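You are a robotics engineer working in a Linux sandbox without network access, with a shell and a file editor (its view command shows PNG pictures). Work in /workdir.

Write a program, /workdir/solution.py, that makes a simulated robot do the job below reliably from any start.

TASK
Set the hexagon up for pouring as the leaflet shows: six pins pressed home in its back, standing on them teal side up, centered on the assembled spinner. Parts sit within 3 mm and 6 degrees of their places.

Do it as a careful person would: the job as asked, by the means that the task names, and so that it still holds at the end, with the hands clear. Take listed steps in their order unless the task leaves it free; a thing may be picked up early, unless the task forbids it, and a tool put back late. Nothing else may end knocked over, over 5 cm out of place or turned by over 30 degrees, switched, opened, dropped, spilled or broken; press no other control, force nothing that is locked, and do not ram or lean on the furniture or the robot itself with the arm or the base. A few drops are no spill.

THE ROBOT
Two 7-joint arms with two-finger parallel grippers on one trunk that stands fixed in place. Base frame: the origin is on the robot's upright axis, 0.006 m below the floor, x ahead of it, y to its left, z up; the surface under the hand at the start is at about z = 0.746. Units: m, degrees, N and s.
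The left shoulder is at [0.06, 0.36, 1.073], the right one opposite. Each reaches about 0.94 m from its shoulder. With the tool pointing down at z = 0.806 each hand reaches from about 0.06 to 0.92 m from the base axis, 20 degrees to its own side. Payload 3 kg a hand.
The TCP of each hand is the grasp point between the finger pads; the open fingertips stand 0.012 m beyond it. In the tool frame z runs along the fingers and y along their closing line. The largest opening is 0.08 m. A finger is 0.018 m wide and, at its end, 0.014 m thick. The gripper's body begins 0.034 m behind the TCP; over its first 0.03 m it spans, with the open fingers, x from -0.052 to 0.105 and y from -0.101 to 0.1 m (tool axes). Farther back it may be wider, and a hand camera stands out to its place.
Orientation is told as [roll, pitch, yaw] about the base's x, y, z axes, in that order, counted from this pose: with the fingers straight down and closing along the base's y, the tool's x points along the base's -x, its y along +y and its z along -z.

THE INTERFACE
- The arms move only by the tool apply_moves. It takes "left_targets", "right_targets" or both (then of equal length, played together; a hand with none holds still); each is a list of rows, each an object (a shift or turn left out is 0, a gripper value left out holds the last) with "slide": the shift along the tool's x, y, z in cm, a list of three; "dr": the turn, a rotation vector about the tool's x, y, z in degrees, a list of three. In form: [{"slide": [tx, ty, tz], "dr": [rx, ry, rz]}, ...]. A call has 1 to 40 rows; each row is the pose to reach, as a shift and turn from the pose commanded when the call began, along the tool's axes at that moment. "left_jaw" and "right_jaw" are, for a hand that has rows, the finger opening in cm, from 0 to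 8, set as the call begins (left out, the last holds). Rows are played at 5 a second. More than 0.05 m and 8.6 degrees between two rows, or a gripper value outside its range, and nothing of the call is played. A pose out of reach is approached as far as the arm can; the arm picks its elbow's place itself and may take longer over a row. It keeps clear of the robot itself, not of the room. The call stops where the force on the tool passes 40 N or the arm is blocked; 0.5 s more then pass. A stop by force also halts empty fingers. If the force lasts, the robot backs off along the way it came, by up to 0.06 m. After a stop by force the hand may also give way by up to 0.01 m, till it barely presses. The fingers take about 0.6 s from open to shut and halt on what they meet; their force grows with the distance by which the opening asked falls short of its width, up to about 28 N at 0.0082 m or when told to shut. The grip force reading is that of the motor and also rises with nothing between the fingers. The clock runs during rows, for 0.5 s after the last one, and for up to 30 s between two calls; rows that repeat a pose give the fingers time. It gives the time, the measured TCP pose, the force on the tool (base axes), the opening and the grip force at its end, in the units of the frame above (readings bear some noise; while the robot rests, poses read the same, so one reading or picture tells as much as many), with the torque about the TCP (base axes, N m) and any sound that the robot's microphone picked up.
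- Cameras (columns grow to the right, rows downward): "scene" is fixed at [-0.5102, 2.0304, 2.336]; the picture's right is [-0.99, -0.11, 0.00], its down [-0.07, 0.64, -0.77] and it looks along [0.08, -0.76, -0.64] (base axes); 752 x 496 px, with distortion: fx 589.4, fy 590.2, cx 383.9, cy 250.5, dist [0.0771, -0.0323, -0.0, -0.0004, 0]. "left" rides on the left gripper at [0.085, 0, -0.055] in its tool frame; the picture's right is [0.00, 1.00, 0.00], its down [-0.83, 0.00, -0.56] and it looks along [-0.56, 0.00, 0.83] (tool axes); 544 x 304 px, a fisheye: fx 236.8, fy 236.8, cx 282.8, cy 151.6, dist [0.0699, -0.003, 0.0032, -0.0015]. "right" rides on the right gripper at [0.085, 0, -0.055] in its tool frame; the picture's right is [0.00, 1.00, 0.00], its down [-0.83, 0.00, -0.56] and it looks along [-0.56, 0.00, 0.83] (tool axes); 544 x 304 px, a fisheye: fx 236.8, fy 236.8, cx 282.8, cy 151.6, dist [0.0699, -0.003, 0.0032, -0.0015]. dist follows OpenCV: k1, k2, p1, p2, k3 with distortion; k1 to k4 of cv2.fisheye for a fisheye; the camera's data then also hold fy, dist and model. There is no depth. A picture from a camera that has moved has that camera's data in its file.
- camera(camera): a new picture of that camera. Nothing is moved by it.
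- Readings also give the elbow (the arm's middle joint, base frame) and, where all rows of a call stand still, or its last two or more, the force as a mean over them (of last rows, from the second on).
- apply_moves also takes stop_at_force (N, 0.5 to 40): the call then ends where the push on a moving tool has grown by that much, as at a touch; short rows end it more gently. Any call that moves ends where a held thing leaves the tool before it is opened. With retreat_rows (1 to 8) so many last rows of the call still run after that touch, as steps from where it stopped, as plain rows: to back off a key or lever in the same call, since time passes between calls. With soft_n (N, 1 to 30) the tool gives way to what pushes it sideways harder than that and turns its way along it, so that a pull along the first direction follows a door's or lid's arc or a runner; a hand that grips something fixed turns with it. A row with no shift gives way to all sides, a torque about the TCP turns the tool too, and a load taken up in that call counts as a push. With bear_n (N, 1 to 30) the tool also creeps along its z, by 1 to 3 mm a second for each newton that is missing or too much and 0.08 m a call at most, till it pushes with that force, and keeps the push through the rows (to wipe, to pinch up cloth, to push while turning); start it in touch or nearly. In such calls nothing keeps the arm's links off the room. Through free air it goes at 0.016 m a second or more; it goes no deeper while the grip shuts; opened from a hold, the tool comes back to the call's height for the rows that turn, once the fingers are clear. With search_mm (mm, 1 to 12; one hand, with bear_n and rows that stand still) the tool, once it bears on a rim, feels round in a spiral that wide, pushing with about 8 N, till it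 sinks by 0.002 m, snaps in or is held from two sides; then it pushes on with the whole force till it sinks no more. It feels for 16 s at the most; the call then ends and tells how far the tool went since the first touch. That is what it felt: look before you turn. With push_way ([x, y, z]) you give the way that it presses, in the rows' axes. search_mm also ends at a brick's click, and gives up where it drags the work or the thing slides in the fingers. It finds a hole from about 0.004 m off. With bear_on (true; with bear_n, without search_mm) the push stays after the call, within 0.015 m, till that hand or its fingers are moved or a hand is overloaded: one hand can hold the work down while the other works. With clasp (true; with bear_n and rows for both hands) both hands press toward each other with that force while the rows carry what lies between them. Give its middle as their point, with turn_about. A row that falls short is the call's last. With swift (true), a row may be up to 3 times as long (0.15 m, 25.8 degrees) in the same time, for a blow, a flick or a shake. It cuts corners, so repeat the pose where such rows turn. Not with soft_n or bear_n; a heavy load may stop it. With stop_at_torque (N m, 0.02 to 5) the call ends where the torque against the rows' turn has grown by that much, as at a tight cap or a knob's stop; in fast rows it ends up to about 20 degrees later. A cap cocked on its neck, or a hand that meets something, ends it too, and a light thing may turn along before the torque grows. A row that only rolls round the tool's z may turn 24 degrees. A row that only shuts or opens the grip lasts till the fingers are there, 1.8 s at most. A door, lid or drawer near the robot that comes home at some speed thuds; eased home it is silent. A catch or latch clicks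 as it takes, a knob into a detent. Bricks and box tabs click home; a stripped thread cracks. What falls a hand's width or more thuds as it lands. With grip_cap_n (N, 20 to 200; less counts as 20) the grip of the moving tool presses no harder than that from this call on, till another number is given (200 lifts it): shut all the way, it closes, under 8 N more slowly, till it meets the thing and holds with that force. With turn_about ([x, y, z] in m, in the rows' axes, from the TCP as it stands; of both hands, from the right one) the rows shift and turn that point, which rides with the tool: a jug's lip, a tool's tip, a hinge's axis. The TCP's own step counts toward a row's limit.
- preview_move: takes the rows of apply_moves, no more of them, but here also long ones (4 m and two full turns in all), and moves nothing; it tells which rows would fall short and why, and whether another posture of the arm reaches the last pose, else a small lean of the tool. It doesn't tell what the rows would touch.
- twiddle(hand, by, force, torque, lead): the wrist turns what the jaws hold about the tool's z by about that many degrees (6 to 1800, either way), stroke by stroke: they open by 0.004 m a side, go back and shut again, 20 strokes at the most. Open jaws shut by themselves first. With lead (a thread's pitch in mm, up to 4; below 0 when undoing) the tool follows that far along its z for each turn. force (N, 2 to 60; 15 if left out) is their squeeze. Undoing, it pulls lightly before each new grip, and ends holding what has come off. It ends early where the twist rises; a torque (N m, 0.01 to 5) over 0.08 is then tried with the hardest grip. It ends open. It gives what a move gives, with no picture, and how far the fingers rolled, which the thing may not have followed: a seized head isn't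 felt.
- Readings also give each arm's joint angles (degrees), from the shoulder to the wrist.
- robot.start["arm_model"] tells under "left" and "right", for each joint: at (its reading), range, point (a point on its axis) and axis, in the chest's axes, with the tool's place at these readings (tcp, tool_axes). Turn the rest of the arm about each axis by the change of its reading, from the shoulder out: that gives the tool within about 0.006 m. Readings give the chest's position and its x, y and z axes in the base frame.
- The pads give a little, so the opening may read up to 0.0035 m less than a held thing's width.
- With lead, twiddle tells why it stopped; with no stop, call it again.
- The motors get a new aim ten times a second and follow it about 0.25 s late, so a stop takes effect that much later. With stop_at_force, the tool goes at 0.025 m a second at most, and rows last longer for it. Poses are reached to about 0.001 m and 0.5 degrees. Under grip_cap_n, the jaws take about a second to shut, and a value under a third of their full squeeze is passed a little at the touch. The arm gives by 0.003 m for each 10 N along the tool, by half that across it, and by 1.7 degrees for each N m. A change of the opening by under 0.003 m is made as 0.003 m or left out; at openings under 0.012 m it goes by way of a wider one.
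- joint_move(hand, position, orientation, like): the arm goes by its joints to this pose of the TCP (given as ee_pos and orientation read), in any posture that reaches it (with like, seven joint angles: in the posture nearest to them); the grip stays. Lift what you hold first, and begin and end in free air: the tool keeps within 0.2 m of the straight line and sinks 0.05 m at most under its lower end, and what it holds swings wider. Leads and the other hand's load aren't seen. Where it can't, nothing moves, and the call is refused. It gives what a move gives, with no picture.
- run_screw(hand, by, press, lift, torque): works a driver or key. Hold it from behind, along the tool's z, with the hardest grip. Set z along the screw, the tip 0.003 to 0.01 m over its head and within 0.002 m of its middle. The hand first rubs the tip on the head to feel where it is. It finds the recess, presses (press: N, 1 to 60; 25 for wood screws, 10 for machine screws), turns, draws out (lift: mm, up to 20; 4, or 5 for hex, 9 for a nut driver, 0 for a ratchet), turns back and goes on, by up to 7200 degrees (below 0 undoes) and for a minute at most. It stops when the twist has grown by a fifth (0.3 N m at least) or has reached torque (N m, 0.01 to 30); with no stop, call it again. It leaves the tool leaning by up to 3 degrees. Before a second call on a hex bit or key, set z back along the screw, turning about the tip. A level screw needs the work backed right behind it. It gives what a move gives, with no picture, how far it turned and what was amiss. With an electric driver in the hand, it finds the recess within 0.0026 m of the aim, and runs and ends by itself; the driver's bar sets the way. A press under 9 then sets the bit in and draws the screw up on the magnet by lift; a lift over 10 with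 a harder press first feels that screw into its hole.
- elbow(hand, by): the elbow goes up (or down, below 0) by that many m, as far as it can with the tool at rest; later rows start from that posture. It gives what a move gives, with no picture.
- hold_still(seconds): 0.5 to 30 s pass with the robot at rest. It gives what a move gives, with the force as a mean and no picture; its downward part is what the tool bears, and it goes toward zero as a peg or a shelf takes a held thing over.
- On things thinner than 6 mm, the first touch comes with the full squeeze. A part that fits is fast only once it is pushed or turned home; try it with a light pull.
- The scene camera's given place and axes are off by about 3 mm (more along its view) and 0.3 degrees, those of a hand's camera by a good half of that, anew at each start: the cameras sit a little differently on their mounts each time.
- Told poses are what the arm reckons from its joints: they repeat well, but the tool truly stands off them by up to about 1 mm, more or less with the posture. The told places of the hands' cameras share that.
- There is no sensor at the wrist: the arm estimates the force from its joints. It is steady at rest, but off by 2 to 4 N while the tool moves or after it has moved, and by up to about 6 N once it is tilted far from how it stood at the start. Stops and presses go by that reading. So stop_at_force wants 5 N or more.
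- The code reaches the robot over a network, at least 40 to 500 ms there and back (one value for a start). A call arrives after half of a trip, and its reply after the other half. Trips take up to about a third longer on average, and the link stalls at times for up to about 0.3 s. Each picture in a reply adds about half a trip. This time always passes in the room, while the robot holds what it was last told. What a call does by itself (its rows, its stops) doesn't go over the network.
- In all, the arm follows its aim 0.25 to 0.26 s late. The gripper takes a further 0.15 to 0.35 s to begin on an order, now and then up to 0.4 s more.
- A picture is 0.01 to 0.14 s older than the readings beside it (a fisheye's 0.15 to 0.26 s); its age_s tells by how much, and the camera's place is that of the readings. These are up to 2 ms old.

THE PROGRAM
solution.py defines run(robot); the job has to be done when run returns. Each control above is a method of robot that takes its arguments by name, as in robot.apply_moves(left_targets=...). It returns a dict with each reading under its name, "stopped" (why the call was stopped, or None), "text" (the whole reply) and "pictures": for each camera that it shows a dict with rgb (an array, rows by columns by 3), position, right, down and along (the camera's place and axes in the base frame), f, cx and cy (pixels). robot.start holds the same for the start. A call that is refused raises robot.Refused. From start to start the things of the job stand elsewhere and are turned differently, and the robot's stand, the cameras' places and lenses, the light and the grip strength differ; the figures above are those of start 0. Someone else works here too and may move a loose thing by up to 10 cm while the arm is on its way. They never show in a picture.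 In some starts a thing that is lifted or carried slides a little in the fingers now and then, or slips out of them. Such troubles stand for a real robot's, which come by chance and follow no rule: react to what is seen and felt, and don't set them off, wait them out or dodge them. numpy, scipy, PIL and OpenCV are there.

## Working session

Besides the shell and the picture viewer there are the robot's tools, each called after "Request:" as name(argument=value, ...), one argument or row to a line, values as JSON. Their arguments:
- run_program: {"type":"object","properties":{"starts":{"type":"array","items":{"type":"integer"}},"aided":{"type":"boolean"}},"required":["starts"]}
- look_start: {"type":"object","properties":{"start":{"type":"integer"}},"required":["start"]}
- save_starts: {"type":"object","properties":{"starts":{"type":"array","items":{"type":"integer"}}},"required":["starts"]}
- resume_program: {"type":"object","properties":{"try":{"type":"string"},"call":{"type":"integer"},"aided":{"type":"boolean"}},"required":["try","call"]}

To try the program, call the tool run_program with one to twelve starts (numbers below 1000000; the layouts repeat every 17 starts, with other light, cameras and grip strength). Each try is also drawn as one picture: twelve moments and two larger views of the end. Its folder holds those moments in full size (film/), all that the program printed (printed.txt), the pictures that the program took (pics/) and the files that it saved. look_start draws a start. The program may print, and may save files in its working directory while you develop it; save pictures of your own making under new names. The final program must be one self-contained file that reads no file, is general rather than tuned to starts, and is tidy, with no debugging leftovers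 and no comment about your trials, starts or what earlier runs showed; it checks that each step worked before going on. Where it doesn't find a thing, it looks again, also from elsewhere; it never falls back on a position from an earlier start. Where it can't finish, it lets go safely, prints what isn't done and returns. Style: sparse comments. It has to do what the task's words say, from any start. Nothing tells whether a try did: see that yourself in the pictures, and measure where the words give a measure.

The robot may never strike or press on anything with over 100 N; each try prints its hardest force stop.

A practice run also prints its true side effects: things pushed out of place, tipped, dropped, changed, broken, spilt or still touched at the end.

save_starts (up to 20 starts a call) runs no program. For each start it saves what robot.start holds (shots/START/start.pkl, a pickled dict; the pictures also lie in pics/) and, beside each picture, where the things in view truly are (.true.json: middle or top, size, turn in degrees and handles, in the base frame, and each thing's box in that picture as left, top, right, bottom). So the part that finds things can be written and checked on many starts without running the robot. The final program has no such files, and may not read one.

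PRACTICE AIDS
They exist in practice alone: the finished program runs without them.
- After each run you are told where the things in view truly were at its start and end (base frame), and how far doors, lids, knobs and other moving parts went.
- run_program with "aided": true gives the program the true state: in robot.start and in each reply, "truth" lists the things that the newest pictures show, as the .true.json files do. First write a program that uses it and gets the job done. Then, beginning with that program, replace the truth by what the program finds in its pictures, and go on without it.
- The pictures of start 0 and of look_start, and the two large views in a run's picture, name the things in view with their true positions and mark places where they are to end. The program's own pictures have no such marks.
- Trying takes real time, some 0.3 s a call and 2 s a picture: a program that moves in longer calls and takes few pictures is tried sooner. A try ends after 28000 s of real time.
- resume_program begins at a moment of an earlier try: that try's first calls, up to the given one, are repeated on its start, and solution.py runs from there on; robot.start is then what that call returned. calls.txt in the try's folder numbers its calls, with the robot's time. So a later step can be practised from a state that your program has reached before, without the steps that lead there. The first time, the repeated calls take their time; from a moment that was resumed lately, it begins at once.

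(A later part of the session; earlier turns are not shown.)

```bash
cd /workdir && echo == 18; cut -c1-170 runs/020_start18/log.txt | grep -v -e "stopped: stopped in row" -e "   push" -e "  hole"
```

```text
== 18
[27 66s] CHECKPOINT survey
[31 75s] refind hexagon [ 0.5 -2.2 -0.1] 0.0 1.0
[33 77s] last look hexagon [ 1.7 -0.4  0.4] 0.97
[37 85s] gripped right 0.0159
[46 103s] refind hexagon [-1.   0.7 -0.6] 0.0 0.99
[52 117s] examined left [ 0.5084 -0.2554  0.7459] (array([ 0.507 , -0.2535,  0.7464]), array([-0.8776, -0.4784, -0.0308]), 0.02)
[56 127s] gripped left 0.0003
[63 144s] handover [1.4 0.1 1.8] [-0.06  0.01  1.  ] 0.04
[67 151s] gripped right 0.0119
[73 167s] hover [-0.5  0.3 -0.4] [-0.05 -0.01  1.  ] 0.02 hex [ 0.6 -1.   0.1] 0.95
[76 172s] short 2.7 [-1.7  1.5  4.8]
[91 198s] examined left [ 0.5556 -0.188   0.7459] (array([ 0.5532, -0.188 ,  0.7438]), array([-0.0644, -0.9979,  0.    ]), 0.01)
[96 209s] gripped left 0.0122
[106 231s] examined left [ 0.5896 -0.0014  0.7439] (array([ 0.5897, -0.0013,  0.7436]), array([-0.9545,  0.2981,  0.    ]), 0.01)
[111 240s] gripped left 0.0
[118 256s] handover [-1.2  0.3  1.5] [-0.03 -0.01  1.  ] 0.12
[122 264s] gripped right 0.0119
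[128 278s] hover [-0.1 -0.4 -0.1] [-0.    0.03  1.  ] 0.01 hex [ 1.7  1.3 -0.3] 0.97
[131 283s] short 3.0 [-2.3 -0.4  4.4]
[146 308s] examined left [ 0.4686 -0.1084  0.7459] (array([ 0.4685, -0.1093,  0.7438]), array([ 0.7961, -0.6051,  0.    ]), 0.01)
[151 319s] gripped left 0.0122
[161 338s] examined left [ 0.5896 -0.0014  0.7439] (array([ 0.5904, -0.0019,  0.7436]), array([0.3915, 0.9202, 0.    ]), 0.01)
[165 348s] gripped left 0.0006
[173 364s] handover [-0.9  0.7  2. ] [-0.01  0.    1.  ] 0.1
[177 372s] gripped right 0.0116
[183 385s] hover [-0.9 -0.   0.7] [-0.02 -0.01  1.  ] 0.02 hex [ 0.5  0.6 -0. ] 0.9
[185 389s] short 2.9 [-2.4 -2.1  4.8]
[198 412s] examined left [ 0.5381 -0.0625  0.7459] (array([ 0.5368, -0.0618,  0.7437]), array([ 0.1612, -0.9869,  0.    ]), 0.01)
[203 423s] gripped left 0.0122
[213 443s] examined left [ 0.5626 -0.0192  0.7439] (array([ 0.5615, -0.019 ,  0.7436]), array([0.8018, 0.5976, 0.    ]), 0.01)
[218 455s] gripped left 0.0003
[225 471s] handover [-1.1  0.3  2.5] [-0.02 -0.01  1.  ] 0.06
[229 478s] gripped right 0.0119
[235 492s] hover [-0.5  0.4  0.3] [-0.03 -0.03  1.  ] 0.01 hex [-0.7  1.3  0.3] 0.93
[238 497s] short 3.0 [-0.8  1.6  0. ]
[252 522s] examined left [ 0.4443 -0.0431  0.7459] (array([ 0.4336, -0.035 ,  0.7386]), array([0.5683, 0.8206, 0.061 ]), 0.02)
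[257 534s] gripped left 0.0171
[267 553s] examined left [ 0.5626 -0.0192  0.7439] (array([ 0.562 , -0.0187,  0.7462]), array([0.5732, 0.8185, 0.0378]), 0.01)
[272 564s] gripped left 0.0003
[279 580s] handover [ 2.4 -0.2  1.6] [-0.02  0.01  1.  ] 0.16
[283 587s] gripped right 0.0116
[289 602s] hover [-1.8 -0.3  0.3] [ 0.01 -0.06  1.  ] 0.01 hex [-0.2  0.1  0.6] 0.96
[291 606s] short 2.6 [-1.6  0.5  3.3]
[307 632s] examined left [0.6978 0.3036 0.7459] None
[311 638s] examined left [ 0.5284 -0.1308  0.7459] (array([ 0.529 , -0.1343,  0.7438]), array([ 0.6481, -0.7615,  0.    ]), 0.01)
[316 652s] gripped left 0.0003
[323 670s] handover [-0.1  0.3  3.3] [-0.07  0.02  1.  ] 0.06
[327 678s] gripped right 0.0119
[334 695s] hover [-0.7 -0.5 -0.2] [-0.05 -0.01  1.  ] 0.01 hex [1.6 1.8 0.1] 0.98
[337 700s] short 2.5 [-2.6  0.7  4.1]
[351 722s] refind hexagon [ 1.3  0.4 -1.3] 0.1 0.96
[355 729s] touch 0 2.0 [-1.  -0.7 -0.2]
[361 737s] pressed 0 4.8 [-5.5 -2.6 23.2] False
[365 745s] touch 1 2.1 [-0.8  0.4 -1.1]
[371 753s] pressed 1 4.6 [-4.9 -0.5 21.5] False
[375 759s] touch 2 1.5 [-1.3 -0.3  0.3]
[381 767s] pressed 2 4.4 [-4.7 -0.8 26.1] False
[386 774s] touch 3 1.1 [-1.   0.6  0.9]
[392 782s] pressed 3 4.3 [-5.7  1.1 26.5] False
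[396 788s] touch 4 1.9 [-0.4  0.   0.1]
[402 796s] pressed 4 4.8 [-5.5 -0.1 23.8] False
[407 806s] touch 5 1.8 [-0.1  1.7 -1.2]
[413 814s] pressed 5 4.7 [-5.1 -0.6 21.4] False
[418 826s] refind hexagon [ 5.7 -0.2 -0.4] 0.1 0.96
[419 831s] CHECKPOINT set_pins
[423 839s] refind foot [0.5 0.5 0.6] 0.0 1.0
[427 849s] refind disc [ 0.9 -0.2 -0.1] 0.0 1.0
[427 849s] seated? disc -22.0 0.0 [-59.3 166.3  16.9]
[429 852s] last look disc [0.1 0.1 0.8] 0.89
[433 860s] gripped left 0.0255
[435 863s] in hand [-0.7  0.8  1.5] 0.3 0.86 0.0255
[439 870s] in hand [-0.1 -0.4  0.4] 0.4 0.93 0.0255
[443 874s] in hand [0.1 0.1 0.1] 0.5 0.91 0.0255
[443 874s] entered? [0. 0. 0.] [-0.   0.4  9.1] 0.5
[451 888s] refind disc [ 0.2 -0.2 -1.9] 0.6 0.99
[451 888s] seated? disc 0.7 0.6 [ 0.  -0.2 39.6]
[452 893s] CHECKPOINT mount_disc
[456 901s] refind disc [-0.5  0.1 -0.1] 0.6 1.0
[460 912s] refind platter [ 0.7 -0.3  0.6] 0.3 1.0
[460 912s] seated? platter -31.5 0.3 [ 58.6 326.5 -27.4]
[462 916s] last look platter [0.7 0.3 0.4] 1.0
[466 924s] gripped left 0.002
[468 927s] in hand [0.1 1.6 9.7] 6.2 1.0 0.002
[472 936s] in hand [-0.1  0.3 -0.3] 0.2 1.0 0.002
[476 940s] in hand [0.  0.1 1.9] 0.8 1.0 0.002
[476 940s] entered? [0. 0. 0.] [ 0.3 -0.5 10.4] 0.8
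[484 956s] refind platter [ 1.2 -0.  -0.9] 0.1 1.0
[484 956s] seated? platter 0.8 0.1 [ 1.5 -0.5  4.9]
[486 961s] CHECKPOINT mount_platter
```

```bash
cd /workdir && ls && wc -l src/*.py dev/*.py && cat src/a_geom.py src/b_rig.py
```

```text
__pycache__
dev
m.png
m2.png
pics
runs
shots
solution.py
src
start0
truth.py
   215 src/a_geom.py
   156 src/b_rig.py
   180 src/c_kit.py
   161 src/d_pins.py
   318 src/e_bench.py
   380 src/f_pins.py
   151 src/g_spinner.py
   170 src/h_stand.py
    66 dev/base.py
    12 dev/drift.py
    22 dev/ex1.py
    13 dev/ex10.py
    12 dev/ex11.py
    12 dev/ex12.py
    13 dev/ex13.py
    26 dev/ex2.py
    42 dev/ex3.py
    28 dev/ex4.py
    24 dev/ex5.py
    32 dev/ex6.py
    58 dev/ex7.py
    12 dev/ex8.py
    18 dev/ex9.py
    34 dev/ik.py
     8 dev/lay.py
    34 dev/lib.py
    10 dev/mont.py
    64 dev/mot.py
    46 dev/rec.py
    12 dev/show.py
    12 dev/t1.py
     7 dev/t10.py
    11 dev/t11.py
     9 dev/t2.py
    48 dev/t3.py
    11 dev/t4.py
    11 dev/t5.py
    18 dev/t6.py
    20 dev/t7.py
    17 dev/t8.py
    15 dev/t9.py
    40 dev/t_cal.py
    60 dev/t_cal2.py
    26 dev/tools.py
     8 dev/u1.py
    19 dev/u2.py
    11 dev/u3.py
    28 dev/u4.py
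    19 dev/u5.py
    11 dev/u6.py
    12 dev/u7.py
    12 dev/u8.py
    23 dev/u9.py
    15 dev/v1.py
  2792 total
"""Pins into the hexagon's back, spinner put together, hexagon turned over and centred on it."""
import cv2
import numpy as np
from scipy.optimize import least_squares
from scipy.spatial.transform import Rotation

MM = 0.001
ORIGIN, UP = np.zeros(3), np.array([0.0, 0.0, 1.0])
DOWNWARD = np.diag([-1.0, 1.0, -1.0])
HANDS = ("left", "right")


class Trouble(Exception):
    """A step did not work."""


# ---------------------------------------------------------------- geometry

def vec(*v):
    return np.array(v, float)


def norm(v):
    return float(np.linalg.norm(v))


def unit(v):
    v = np.asarray(v, float)
    return v / (np.linalg.norm(v, axis=-1, keepdims=True) + 1e-12)


def heading(deg):
    a = np.radians(deg)
    return np.stack([np.cos(a), np.sin(a), 0 * a], -1)


def bearing(v):
    return float(np.degrees(np.arctan2(v[1], v[0])))


def wrap(deg, period=360.0):
    return (deg + period / 2) % period - period / 2


def at_height(p, z):
    return vec(p[0], p[1], z)


def apart(p, q):
    return norm(np.asarray(p)[:2] - np.asarray(q)[:2])


def turn(axis, deg):
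    return Rotation.from_rotvec(unit(axis) * np.radians(deg)).as_matrix()


def rpy(roll, pitch, yaw):
    return Rotation.from_euler("xyz", [roll, pitch, yaw], degrees=True).as_matrix() @ DOWNWARD


def down(yaw):
    return rpy(0, 0, yaw)


def axes(z, x):
    z = unit(z)
    x = unit(x - z * (z @ x))
    return np.column_stack([x, np.cross(z, x), z])


def angle_between(A, B):
    return float(np.degrees(Rotation.from_matrix(A.T @ B).magnitude()))


def levelling(n):
    """The smallest turn that stands n upright."""
    return turn(np.cross(n, UP), np.degrees(np.arccos(np.clip(n[2], -1, 1))))


def tilt_of(n):
    return float(np.degrees(np.arccos(np.clip(abs(unit(n)[2]), 0, 1))))


# ---------------------------------------------------------------- cameras

class View:
    """A fisheye picture with its place; the columns of R are right, down and along."""

    def __init__(self, picture, mount):
        self.rgb = picture["rgb"].astype(np.float32)
        self.grey = self.rgb.mean(2)
        soft = cv2.GaussianBlur(self.rgb, (0, 0), 0.6) + 6
        self.red = np.log(soft[..., 0] / soft[..., 1])
        self.rosy = cv2.erode(self.red - 0.6 * np.log(soft[..., 1] / soft[..., 2]), np.ones((3, 3), np.uint8))
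        self.f = vec(picture["f"], picture["fy"])
        self.c = vec(picture["cx"], picture["cy"])
        self.k = np.asarray(picture["dist"], float)
        told = np.column_stack([picture[k] for k in ("right", "down", "along")])
        self.told = vec(*picture["position"]), Rotation.from_matrix(told).as_matrix()
        self.blind = np.zeros(self.rgb.shape[:2], bool)
        self.remount(mount)

    def remount(self, mount):
        p, R = self.told
        self.p, self.R = p + R @ mount[:3], R @ Rotation.from_rotvec(mount[3:]).as_matrix()

    def _stretch(self, t):
        t2 = t * t
        return 1 + t2 * (self.k[0] + t2 * (self.k[1] + t2 * (self.k[2] + t2 * self.k[3])))

    def project(self, P):
        q = (np.asarray(P) - self.p) @ self.R
        r = np.hypot(q[..., 0], q[..., 1]) + 1e-12
        t = np.minimum(np.arctan2(r, q[..., 2]), 1.45)
        return self.c + self.f * q[..., :2] * (t * self._stretch(t) / r)[..., None]

    def rays(self, uv):
        q = (np.asarray(uv, float) - self.c) / self.f
        r = np.linalg.norm(q, axis=-1) + 1e-12
        t = r.copy()
        for _ in range(8):
            t = r / self._stretch(t)
        return np.concatenate([q * (np.sin(t) / r)[..., None], np.cos(t)[..., None]], -1) @ self.R.T

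    def on_plane(self, uv, z):
        d = self.rays(uv)
        return self.p + d * ((z - self.p[2]) / np.minimum(d[..., 2], -1e-3))[..., None]

    def sees(self, uv, margin=2):
        h, w = self.blind.shape
        u, v = uv[..., 0], uv[..., 1]
        inside = (u > margin) & (u < w - 1 - margin) & (v > margin) & (v < h - 1 - margin)
        inside &= np.linalg.norm((uv - self.c) / self.f, axis=-1) < 1.12
        return inside & ~self.blind[np.clip(v, 0, h - 1).astype(int), np.clip(u, 0, w - 1).astype(int)]


def sample(image, uv):
    uv = uv.astype(np.float32)
    return cv2.remap(image, uv[..., 0], uv[..., 1], cv2.INTER_LINEAR, borderMode=cv2.BORDER_REPLICATE)


def segment(a, b, n):
    """Points on an edge, and points a little farther along it."""
    a, b = np.asarray(a, float), np.asarray(b, float)
    P = a + np.outer((np.arange(n) + 0.5) / n, b - a)
    return P, P + (b - a) * 1e-3


def joined(parts):
    return np.concatenate([p for p, _ in parts]), np.concatenate([q for _, q in parts])


def any_edge(view, line):
    profile = sample(view.rgb, line)
    return np.linalg.norm(profile[:, 6:-2] + profile[:, 5:-3] - profile[:, 3:-5] - profile[:, 2:-6], axis=2)


def brighter_outside(view, line):
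    profile = sample(view.grey, line)
    return profile[:, 6:-2] + profile[:, 5:-3] - profile[:, 3:-5] - profile[:, 2:-6]


def dark_line(view, line):
    profile = cv2.blur(sample(view.grey, line), (3, 1))
    return 2 * (np.minimum(profile[:, 8:], profile[:, :-8]) - profile[:, 4:-4])


def find_edges(view, uv, ahead, reach, response):
    """The nearest strong edges across a drawn outline: their places, normals and strengths."""
    t = unit(ahead - uv)
    n = np.stack([t[:, 1], -t[:, 0]], 1)
    s = np.arange(-reach - 3, reach + 3.01, 0.5)
    line = uv[:, None] + s[None, :, None] * n[:, None]
    g = sum(response(view, line + k * t[:, None]) for k in (-1, 0, 1)) / 3
    s = s[4:-4]
    i = np.argmax((g * np.exp(-0.5 * (s / (1.2 * reach)) ** 2))[:, 2:-2], 1) + 2
    rows = np.arange(len(i))
    i = np.clip(i + (g[rows, i + 1] > g[rows, i]) - (g[rows, i - 1] > g[rows, i]), 1, len(s) - 2)
    a, b, c = g[rows, i - 1], g[rows, i], g[rows, i + 1]
    offset = s[i] + 0.5 * np.clip(0.5 * (a - c) / np.minimum(a - 2 * b + c, -1e-6), -1, 1)
    seen = view.sees(uv + reach * n) & view.sees(uv - reach * n)
    return uv + offset[:, None] * n, n, np.where(seen, b, np.nan)


def fit_edges(views, model, x0, sigma, reaches, response=any_edge):
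    """Fits model(x, view), edges in space, to the pictures; sigma is the doubt in x0.

    Returns x and the share of the visible edges that were met.
    """
    x0, sigma = np.asarray(x0, float), np.asarray(sigma, float)
    y = np.zeros(len(x0))
    share = 0.0
    for reach in reaches:
        found = [find_edges(v, *[v.project(P) for P in model(x0 + y * sigma, v)], reach, response) for v in views]
        strength = np.concatenate([s for _, _, s in found])
        good = np.nan_to_num(strength) > 6
        if good.sum() < 8:
            return x0, 0.0

        def misses(y):
            parts = []
            for v, (e, n, _) in zip(views, found):
                P = model(x0 + y * sigma, v)[0]
                parts.append(((v.project(P) - e) * n).sum(1))
            return np.concatenate(parts)[good]

        r = misses(y)
        J = np.column_stack([(misses(y + 1e-3 * d) - r) / 1e-3 for d in np.eye(len(y))])
        dy = np.zeros(len(y))
        for scale in (0.6, 0.4, 0.25, 0.15, 0.15):
            w = 1 / (1 + ((r + J @ dy) / max(scale * reach, 0.4)) ** 2)
            dy = -np.linalg.solve(J.T @ (J * w[:, None]) + np.eye(len(y)), J.T @ (w * r) + y)
        y = y + dy
        share = float((np.abs(misses(y)) < 0.9).sum() / (~np.isnan(strength)).sum())
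    return x0 + y * sigma, share


# ---------------------------------------------------------------- the robot

SHOULDER = {"left": vec(0.06, 0.36, 1.073), "right": vec(0.06, -0.36, 1.073)}
SIDE = {"left": 1, "right": -1}
CAMERA_AT = vec(0.085, 0, -0.055)
CAMERA_PITCH = 34.25


def other(hand):
    return HANDS[hand == "left"]


def swing_and_yaw(R):
    """Splits an orientation into a lean (a rotation vector) and a turn about the upright."""
    axis = np.cross(-UP, R[:, 2])
    swing = unit(axis) * np.arctan2(norm(axis), -R[2, 2])
    return swing, bearing(-(Rotation.from_rotvec(-swing).as_matrix() @ R)[:, 0])


def wrist_turn(hand, p, R):
    """How far the last joint is from the middle of its range."""
    wrist = p - 0.2 * R[:, 2]
    return wrap(swing_and_yaw(R)[1] - bearing(wrist - SHOULDER[hand]) + 45 * SIDE[hand])


def eye(target, distance, yaw, slant):
    """The hand's pose that shows target well clear of the fingers, seen slant degrees off the upright."""
    R = rpy(0, CAMERA_PITCH - 10 - slant, yaw)
    sight = heading(yaw) * np.sin(np.radians(slant)) - UP * np.cos(np.radians(slant))
    return target - distance * sight - R @ CAMERA_AT, R


def in_reach(hand, p, R):
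    d = p - 0.207 * R[:, 2] - SHOULDER[hand]
    span = norm(d - 0.088 * unit(d - R[:, 2] * (d @ R[:, 2])))
    return 0.17 < span < 0.705 and abs(wrist_turn(hand, p, R)) < 155


def hand_pieces(opening):
    """The fingers and the gripper's body as convex pieces, in the tool's frame."""
    def slab(z, x, y0, y1, side):
        return [(sx * x * MM, side * (opening / 2 + y * MM), z * MM) for sx in (-1, 1) for y in (y0, y1)]

    pieces = []
    for side in (-1, 1):
        pieces.append(slab(12, 9, 0, 12, side) + slab(-3, 9, 0, 15, side))
        pieces.append(slab(-3, 9.5, 2, 15, side) + slab(-34, 11, 9, 27, side))
    return [np.array(p) for p in pieces]


def cover(view, pieces, pose, mask, margin=0):
    p, R = pose
    for piece in pieces:
        between = (piece[:, None] + piece[None]).reshape(-1, 3) / 2
        hull = cv2.convexHull(np.round(view.project(p + between @ R.T)).astype(np.int32))
        cv2.fillConvexPoly(mask, hull, 1)
        if margin:
            cv2.polylines(mask, [hull], True, 1, 2 * margin + 1)


def mask_fingers(view):
    mask = np.zeros(view.blind.shape, np.uint8)
    body = [np.array([(x, y + dy, z) for x in (-0.024, 0.024) for dy in (0, 0.02) for z in (-0.034, -0.045)])
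            for y in np.arange(-0.1, 0.09, 0.02)]
    cover(view, hand_pieces(view.opening) + body, view.tool, mask, 2)
    view.blind = mask > 0


class Rig:
    """Moves the arms to poses in the base frame and takes pictures."""

    def __init__(self, robot):
        self.robot = robot
        self.reply = robot.start
        self.aim = {h: self.pose(h) for h in HANDS}
        self.mount = {h: np.zeros(6) for h in HANDS}

    def pose(self, hand):
        return vec(*self.reply[hand + "_ee_pos"]), rpy(*self.reply[hand + "_orientation"])

    def opening(self, hand):
        return float(self.reply[hand + "_opening"])

    def force(self, hand):
        return vec(*self.reply[hand + "_wrist_force"])

    def rows(self, hand, poses):
        p0, R0 = self.aim[hand]
        rows, last = [], np.zeros(3)
        for p, R in poses:
            short = Rotation.from_matrix(R0.T @ R).as_rotvec(degrees=True)
            last = min((short, short - 360 * unit(short)), key=lambda dr: norm(dr - last))
            rows.append({"slide": (100 * (p - p0) @ R0).tolist(), "dr": last.tolist()})
        return rows

    def play(self, paths, jaws=None, **options):
        """Plays paths of poses; returns why it was stopped, or None."""
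        count = max(len(path) for path in paths.values())
        paths = {h: path + path[-1:] * (count - len(path)) for h, path in paths.items()}
        for first in range(0, count, 40):
            part = {h: path[first:first + 40] for h, path in paths.items()}
            call = {h + "_targets": self.rows(h, path) for h, path in part.items()}
            call.update({h + "_jaw": 100 * float(j) for h, j in (jaws or {}).items() if j is not None})
            self.reply = self.robot.apply_moves(**call, **options)
            stopped = self.reply["stopped"] or ("out of reach" if "out of reach" in self.reply["text"] else None)
            self.aim.update({h: self.pose(h) if "bear_n" in options else path[-1] for h, path in part.items()})
            if stopped:
                self.aim = {h: self.pose(h) for h in HANDS}
                return stopped
        return None

    def line(self, hand, p=None, R=None, step=0.04, start=None, about=ORIGIN):
        """Poses that take the tool's point about along a straight line; the wrist turns the way that it can."""
        p0, R0 = start or self.aim[hand]
        p, R = p0 if p is None else np.asarray(p, float), R0 if R is None else R
        (s0, y0), (s1, y1) = swing_and_yaw(R0), swing_and_yaw(R)
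        spin = wrap(y1 - y0)
        if abs(spin) > 20:
            spin += 360 * round((wrist_turn(hand, p, R) - wrist_turn(hand, p0, R0) - spin) / 360)
        a, b = p0 + R0 @ about, p + R @ about
        count = max(norm(b - a) / step, (abs(spin) + np.degrees(norm(s1 - s0))) / min(7, 300 * step))
        count = int(np.ceil(count + 1e-6))
        weights = np.r_[0.4, np.ones(count - 1), 0.6] if count > 1 else np.ones(1)
        ts = np.cumsum(weights) / weights.sum()
        turns = [Rotation.from_rotvec(s0 + t * (s1 - s0)).as_matrix() @ down(y0 + t * spin) for t in ts]
        return [(a + t * (b - a) - Q @ about, Q) for t, Q in zip(ts, turns)]

    def route(self, hand, poses, step=0.04, about=ORIGIN):
        path = [self.aim[hand]]
        for p, R in poses:
            path += self.line(hand, p, R, step, path[-1], about)
        return path[1:]

    def reaches(self, hand, poses):
        path = self.route(hand, poses)
        path = path[::-max(3, -(-len(path) // 40))][::-1]
        return self.robot.preview_move(**{hand + "_targets": self.rows(hand, path)})

    def move(self, hand, p=None, R=None, step=0.04, jaw=None, rest=1, **options):
        path = self.line(hand, p, R, step)
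        return self.play({hand: path + path[-1:] * rest}, {hand: jaw}, **options)

    def shift(self, hand, d, **options):
        return self.move(hand, self.aim[hand][0] + d, **options)

    def grip(self, hand, opening, rows=5):
        self.play({hand: [self.aim[hand]] * rows}, {hand: opening})
        return self.opening(hand)

    def look(self, hand):
        view = View(self.robot.camera(camera=hand)["pictures"][hand], self.mount[hand])
        view.hand, view.tool, view.opening = hand, self.pose(hand), self.opening(hand)
        mask_fingers(view)
        return view
```

```bash
cd /workdir && cat src/c_kit.py src/d_pins.py
```

```text
# ---------------------------------------------------------------- finding the parts
# Sizes are in mm for a kit of scale 1.

APOTHEM, BORDER, RECESS, RECESS_DEEP, THICK, HOLES, STILT = 85.0, 77.8, 60.0, 12.0, 16.3, 83.4, 15.6
PLATTER_R, PLATTER_WALL, PLATTER_RIM, PLATTER_FLOOR = 111.0, 4.0, 7.0, 19.0
FOOT_R, FOOT_RIM, SPINDLE_TOP = 66.8, 6.5, 41.0
DISC_R, DISC_TOP, KNOB_R, KNOB = 57.5, 24.7, 13.3, 17.0
BOARD_HALF, BOARD_THICK = vec(426, 164.5, 0), 8.0
RACK_AT, RACK_HALF = vec(256.8, -121.3, 11.6), vec(116.6, 11.7, 0)
PEG_AT, LEAFLET_FROM, CLOTH_FROM = vec(-149, -101, 21), 188.0, -445.0


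def ring(r, n, c=ORIGIN):
    a = np.arange(n) * 360 / n
    return c + r * heading(a), c + r * heading(a - 0.1)


def polygon(corners, n, trim=0.06):
    following = np.roll(corners, -1, 0)
    return joined([segment(a + trim * (b - a), b - trim * (b - a), n) for a, b in zip(corners, following)])


def hexagon(apothem):
    return apothem / np.cos(np.pi / 6) * heading(60 * np.arange(6))


def rectangle(half, c=ORIGIN):
    return c + half * np.array([(1, 1, 0), (-1, 1, 0), (-1, -1, 0), (1, -1, 0)])


class Shape:
    """Edges in a level plane, so high over the board; plain points have no edge near them."""

    def __init__(self, edges, level, yaws=(0,), plain=(), response=any_edge):
        self.edges, self.level, self.yaws, self.response = joined(edges), level, yaws, response
        self.plain = np.concatenate([p for p, _ in plain]) if plain else np.zeros((0, 3))


SHAPES = {
    "platter": Shape([ring(75.5, 60), ring(91, 60)], PLATTER_FLOOR, plain=[ring(r, 16) for r in (30, 45, 60)],
                     response=dark_line),
    "hexagon": Shape([polygon(hexagon(a), 10) for a in (APOTHEM, BORDER, RECESS)], THICK, range(0, 60, 5),
                     [ring(r, 12) for r in (20, 40)]),
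    "face": Shape([polygon(hexagon(APOTHEM), 14)], THICK + STILT, range(0, 60, 5), [ring(r, 16) for r in (20, 45, 70)]),
    "rim": Shape([ring(PLATTER_R, 90)], PLATTER_FLOOR + PLATTER_RIM),
    "foot": Shape([ring(FOOT_R, 72)], FOOT_RIM, plain=[ring(r, 20) for r in (42, 54)]),
    "disc": Shape([ring(DISC_R, 72)], DISC_TOP, plain=[ring(r, 20) for r in (36, 46)]),
    "board": Shape([polygon(rectangle(BOARD_HALF), 30, 0.02), polygon(rectangle(RACK_HALF, RACK_AT), 12)], 0,
                   np.arange(-125, -55, 1.0)),
}


class Part:
    """A shape at a place; share tells how much of its visible edges the pictures bore out."""

    def __init__(self, shape, p, R, scale, share=0.0):
        self.shape, self.p, self.R, self.scale, self.share = shape, np.asarray(p, float), R, scale, share

    def at(self, mm):
        return self.p + np.asarray(mm) @ self.R.T * MM * self.scale

    def local(self, P):
        return (np.asarray(P) - self.p) @ self.R / (MM * self.scale)

    def edges(self):
        return self.at(self.shape.edges[0]), self.at(self.shape.edges[1])

    def in_tool(self, pose):
        return Part(self.shape, (self.p - pose[0]) @ pose[1], pose[1].T @ self.R, self.scale, self.share)

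    def in_room(self, pose):
        return Part(self.shape, pose[0] + pose[1] @ self.p, pose[1] @ self.R, self.scale, self.share)

    def turned(self, S, about):
        return Part(self.shape, about + S @ (self.p - about), S @ self.R, self.scale)

    def varied(self, x):
        return Part(self.shape, self.p + x[:3], Rotation.from_rotvec(x[3:6], degrees=True).as_matrix() @ self.R,
                    self.scale + x[6])

    def fitted(self, views, reaches=(5, 3, 2, 2), rise=0.5, tilt=0.05, scale=0.002):
        """The part where the pictures show it; the doubts are in mm, degrees and parts of 1."""
        x, share = fit_edges(views, lambda x, view: self.varied(x).edges(), np.zeros(7),
                             [10 * MM, 10 * MM, rise * MM, tilt, tilt, 4, scale], reaches, self.shape.response)
        part = self.varied(x)
        part.share = share
        return part


class Plan:
    """Pictures laid out on a level plane, as the strengths of edges in eight directions."""
    CELL, LOW, HIGH = 2 * MM, vec(0.2, -0.72), vec(1.0, 0.8)

    def __init__(self, views, z):
        self.z = z
        grid = np.stack(np.meshgrid(*map(np.arange, self.LOW, self.HIGH, [self.CELL] * 2), z, indexing="ij"), -1)[:, :, 0]
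        self.xy, total, weight = grid[..., :2], 0, 1e-6
        for view in views:
            uv = view.project(grid)
            image = np.log(sample(view.rgb, uv) + 20)
            gx, gy = cv2.Sobel(image, -1, 0, 1), cv2.Sobel(image, -1, 1, 0)
            xx, xy, yy = [cv2.transform(a * b, np.ones((1, 3))) for a, b in ((gx, gx), (gx, gy), (gy, gy))]
            g = np.sqrt(np.abs([c * c * xx + 2 * c * s * xy + s * s * yy for c, s, _ in heading(np.arange(8) * 22.5).tolist()]))
            w = view.sees(uv, 4) * (0.3 / np.linalg.norm(grid - view.p, axis=2).astype(np.float32)) ** 6
            total, weight = total + w * np.tanh(np.maximum(g - 1.5 * np.roll(g, 4, 0), 0) / 0.6), weight + w
        self.seen = (weight > 2e-3).astype(np.float32)
        self.edges = [cv2.dilate(e * self.seen, np.ones((3, 3), np.uint8)) for e in total / weight]

    def mean(self, maps, points, ways):
        cells = np.round(points[:, :2] / self.CELL).astype(int)
        pad, (h, w) = np.abs(cells).max(), self.seen.shape
        maps, seen = [np.pad(m, pad) for m in maps], np.pad(self.seen, pad)
        total = sum(maps[way][i:i + h, j:j + w] for (i, j), way in zip(cells + pad, ways))
        return total / np.maximum(sum(seen[i:i + h, j:j + w] for i, j in cells + pad), 0.7 * len(cells))

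    def search(self, shape, scale, taken=()):
        """The best place for a shape outside the taken circles, with its score as the share."""
        bias = np.zeros_like(self.seen)
        if len(shape.plain):
            bias -= self.mean([np.max(self.edges, 0)], shape.plain * MM * scale, [0] * len(shape.plain))
        for c, r in taken:
            bias[np.linalg.norm(self.xy - c[:2], axis=2) < r] = -9
        found = []
        for yaw in shape.yaws:
            P, Q = (points[::2] for points in Part(shape, ORIGIN, turn(UP, yaw), scale).edges())
            ways = np.round(np.arctan2(*(Q - P)[:, 1::-1].T) * 8 / np.pi + 4).astype(int) % 8
            score = self.mean(self.edges, P, ways) + bias
            best = np.unravel_index(score.argmax(), score.shape)
            found.append(Part(shape, vec(*self.xy[best], self.z), turn(UP, yaw), scale, float(score[best])))
        return max(found, key=lambda part: part.share)


def pad_edges(opening):
    """The black pads' outline as the hand's camera sees it, in the tool's frame."""
    x, y, back, tip = 9.6, 9.2, -4.6, 9.3
    edges = [((x, y, back + 2), (x, y, tip - 2)), ((x, 7, tip), (x, 2, tip)), ((-x, 2, back), (-x, 7, back)),
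             ((3 - x, y, back), (x - 2, y, back)), ((-x, 0.7, back + 5), (-x, 0.7, back + 1))]
    edges = np.array(edges) * MM + vec(0, opening / 2, 0)
    return joined([segment(b, a, 6) for a, b in edges] + [segment(a, b, 6) for a, b in edges * vec(1, -1, 1)])


def seat_camera(views, mount):
    """Shifts the camera's mount until the open pads are drawn where the pictures show them."""
    def model(shift, view):
        view.remount(np.r_[shift, mount[3:]])
        return tuple(view.tool[0] + P @ view.tool[1].T for P in pad_edges(view.opening))

    def contrast(shift):
        uv, ahead = (views[0].project(P) for P in model(shift, views[0]))
        n = unit(ahead - uv)[:, ::-1] * vec(2, -2)
        outside, inside = np.log(sample(views[0].grey, np.stack([uv + n, uv - n])) + 15)
        return np.minimum(outside - inside, 0.7).sum()

    blinds = [v.blind for v in views]
    for v in views:
        v.blind = np.zeros_like(v.blind)
    guess = max(np.mgrid[-6:7, -6:7, -9:10:3].reshape(3, -1).T * MM, key=contrast)
    shift, share = fit_edges(views, model, guess, [10 * MM] * 3, (3, 2, 2), brighter_outside)
    for v, blind in zip(views, blinds):
        v.blind = blind
    return shift if share > 0.5 else mount[:3]


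def calibrate(views, part):
    """Finds how a camera sits on its hand, along with the place and size of the part that it shows."""
    def seen_with(x, view):
        view.remount(np.r_[mount[:3], x[7:]])
        return part.varied(x).edges()

    mount, x = np.zeros(6), np.zeros(10)
    sigma = [10 * MM] * 3 + [0.2, 0.2, 3, 0.05] + [0.003] * 3
    for reaches in ((9, 7, 5, 3), (3, 2), (2, 2)):
        mount[:3] = seat_camera(views, mount)
        x, share = fit_edges(views, seen_with, x, sigma, reaches, part.shape.response)
        mount[3:] = x[7:]
    part = part.varied(x)
    part.share = share
    return mount, part


# ---------------------------------------------------------------- finding pins

HEAD, NEEDLE, PIN_R = 16.0, 8.0, 7.0
PIN_PROFILE = [(0.2, 5.8), (1.2, 6.1), (3.2, 6.1), (4.4, 4.0), (11.7, 4.0), (14.9, 6.4), (15.8, 6.4)]


def distance_table(profile):
    """Signed distance to the head's surface, over the length from its top (-20 to 36) and the radius."""
    grid = np.stack(np.meshgrid(np.arange(-20, 36, 0.1), np.arange(0, 30, 0.1)), -1)
    points = np.array([(0, 0)] + profile + [(profile[-1][0], 0)], float)
    gap = np.inf
        t = np.clip((grid - a) @ (b - a) / norm(b - a) ** 2, 0, 1)
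        gap = np.minimum(gap, np.linalg.norm(grid - a - t[..., None] * (b - a), axis=-1))
    inside = grid[..., 1] < np.interp(grid[..., 0], *np.array(profile).T, left=0, right=0)
    return np.where(inside, -gap, gap).astype(np.float32)


PIN_TABLE = distance_table(PIN_PROFILE)


class Pin:
    """c is the middle of the head and n points along the needle; miss is None until it is measured."""

    def __init__(self, c, n, scale, miss=0.0):
        self.c, self.n, self.scale, self.miss = np.asarray(c, float), unit(n), scale, miss

    def at(self, mm):
        """The point on the axis so far from the head's top."""
        return self.c + self.n * (mm - HEAD / 2) * MM * self.scale

    def extremes(self):
        """Points round both flanges, and the needle's tip."""
        rim = heading(np.arange(0, 360, 30)) @ axes(self.n, vec(0.6, 0.8, 0.1)).T * PIN_R * MM * self.scale
        return np.vstack([self.at(0) + rim, self.at(HEAD) + rim, self.at(HEAD + NEEDLE)])

    def outline(self):
        """Upright cylinders that hold the pin: middle, radius in mm and top."""
        if self.miss is None:
            return [(self.c, 20, self.c[2] + 0.012)]
        top = self.extremes()[:, 2].max()
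        return [(self.at(4), 8, top), (self.at(12), 8, top), (self.at(21), 3, top)]

    def silhouette(self, origin, rays, soft, bloat=0.0):
        w = (origin + rays * (rays @ (self.c - origin))[:, None] - self.c) / (MM * self.scale)
        t = np.arange(-10.5, 10.6, 0.7)
        a = (w @ self.n)[:, None] + (rays @ self.n)[:, None] * t
        r = np.sqrt(np.maximum((w * w).sum(1)[:, None] + t * t - a * a, 0))
        gap = sample(PIN_TABLE, np.stack([a + HEAD / 2 + 20, r], -1) * 10).min(1)
        return 0.5 - 0.5 * np.tanh((gap - bloat) / soft)


def red_above_ground(view, size):
    """How much redder a picture is than the ground around things of up to size pixels."""
    disc = cv2.getStructuringElement(cv2.MORPH_ELLIPSE, (int(size) | 1,) * 2)
    return view.red - cv2.morphologyEx(cv2.blur(view.red, (3, 3)), cv2.MORPH_OPEN, disc)


def red_spots(view, z):
    """Rays to the pin-sized red spots of a picture, for pins at about the height z."""
    lift = red_above_ground(view, np.clip(22 * MM * view.f[0] / (view.p[2] - z), 11, 51))
    count, labels, stats, middles = cv2.connectedComponentsWithStats(((lift > 0.22) & ~view.blind).astype(np.uint8))
    spots = []
    for i in range(1, count):
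        place = view.on_plane(middles[i], z)
        area = stats[i, 4] * (norm(place - view.p) / view.f[0] / MM) ** 2
        if 50 < area < 900 and stats[i, 4] > 8 and view.sees(middles[i], 4) and norm(place - view.p) < 0.7 \
                and lift[labels == i].max() > 0.33 and np.median(view.rgb[labels == i, 0]) > 25:
            spots.append(place)
    return spots


class Patch:
    """The part of a picture around a pin, as rays and how red each is from 0 to 1."""

    def __init__(self, view, c, radius=15 * MM):
        pixel = norm(c - view.p) / view.f[0]
        reach = int(radius / pixel)
        uv = np.mgrid[-reach:reach + 1, -reach:reach + 1].reshape(2, -1).T
        uv = uv[(np.linalg.norm(uv, axis=1) <= reach) & (uv.sum(1) % 2 == 0)] + np.round(view.project(c)).astype(int)
        self.uv = uv[view.sees(uv, 0)]
        red = view.red[self.uv[:, 1], self.uv[:, 0]] if len(self.uv) > 50 else np.zeros(len(self.uv))
        self.shows_pin = len(red) > 50 and np.percentile(red, 95) - np.percentile(red, 35) > 0.3
        if self.shows_pin:
            middle = (np.percentile(red, 95) + np.percentile(red, 35)) / 2
            ground, pin = np.percentile(red[red < middle], 70), np.percentile(red[red > middle], 35)
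            # A shiny face is pale, but still rosier than wood or grey.
            rosy = view.rosy[self.uv[:, 1], self.uv[:, 0]]
            rosy = (rosy - max(np.percentile(rosy[red <= ground], 80), -0.05) - 0.12) / 0.12
            self.share = np.clip(np.maximum((red - ground) / (pin - ground), rosy), 0, 1)
        self.origin, self.rays, self.soft = view.p, view.rays(self.uv), 1.1 * pixel / MM

    def middle(self):
        return unit(self.share ** 2 @ self.rays)

    def errors(self, pin, bloat=0.0):
        return pin.silhouette(self.origin, self.rays, self.soft, bloat) - self.share


def refine_pin(patches, pin, sigma, rounds=8):
    """Fits a pin to its red silhouettes; sigma holds the doubts in its place (x, y, z) and in its direction."""
    side = unit(np.cross(pin.n, UP + vec(1e-3, 2e-3, 0)))
    sigma = np.r_[sigma, 0.2]

    def varied(y):
        x = y * sigma
        return Pin(pin.c + x[:3], pin.n + x[3] * side + x[4] * np.cross(side, pin.n), pin.scale), x[5]

    def errors(y):
        return np.concatenate([p.errors(*varied(y)) for p in patches])

    y = np.zeros(6)
    steps = vec(0.1 * MM, 0.1 * MM, 0.1 * MM, 0.015, 0.015, 0.1) / sigma
    for _ in range(rounds):
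        r = errors(y)
        J = np.column_stack([(errors(y + d) - r) / d.sum() for d in np.diag(steps)])
        w = 6 / (1 + (r / 0.5) ** 2)
        dy = np.linalg.solve(J.T @ (J * w[:, None]) + np.eye(6), J.T @ (w * r) + y)
        y -= dy
        if np.abs(dy / steps).max() < 0.3:
            break
    best = varied(y)[0]
    best.miss = float((errors(y) ** 2).sum() / sum(p.share.sum() for p in patches))
    return best


def needle_shows(views, pin):
    """How much less red it is where the needle would be than beside it."""
    total = 0.0
    for view in views:
        along = np.array([pin.at(a) for a in np.arange(HEAD + 1, HEAD + NEEDLE - 1.5, 0.5)])
        side = unit(np.cross(pin.n, pin.c - view.p)) * 2 * MM
        red = sample(view.red, view.project(np.stack([along, along + side, along - side])))
        total += np.clip(np.minimum(red[1], red[2]) - red[0], -0.1, 0.3).mean()
    return total / len(views)


def crossing(origins, rays, near, weight=0.02):
    """The point nearest to some lines, drawn a little toward near."""
    across = [np.eye(3) - np.outer(d, d) for d in rays]
    return np.linalg.solve(sum(across) + weight ** 2 * np.eye(3),
                           sum(A @ o for A, o in zip(across, origins)) + weight ** 2 * near)


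def find_pin(views, near, scale):
    """The pin near a point, however it lies, from pictures taken from different places."""
    c = near
    for radius in (20 * MM, 15 * MM, 15 * MM):
        patches = [Patch(v, c, radius) for v in views]
        if not all(p.shows_pin for p in patches):
            return None
        c = crossing([p.origin for p in patches], [p.middle() for p in patches], c)
    ways = [UP, -UP] + [heading(a) + UP * rise for rise in (0, 0.8, -0.8) for a in range(0, 360, 40 if rise else 20)]
    ways.sort(key=lambda n: sum((p.errors(Pin(c, n, scale)) ** 2).sum() for p in patches))
    sigma = [3 * MM] * 3 + [0.5] * 2
    fits = [refine_pin(patches, Pin(c, n, scale), sigma, 5) for n in ways[:3]]
    best = min(fits, key=lambda pin: pin.miss)
    fits = [refine_pin(patches, Pin(best.c, sign * best.n, scale), sigma) for sign in (1, -1)]
    return min(fits, key=lambda pin: pin.miss - 0.3 * needle_shows(views, pin))
```

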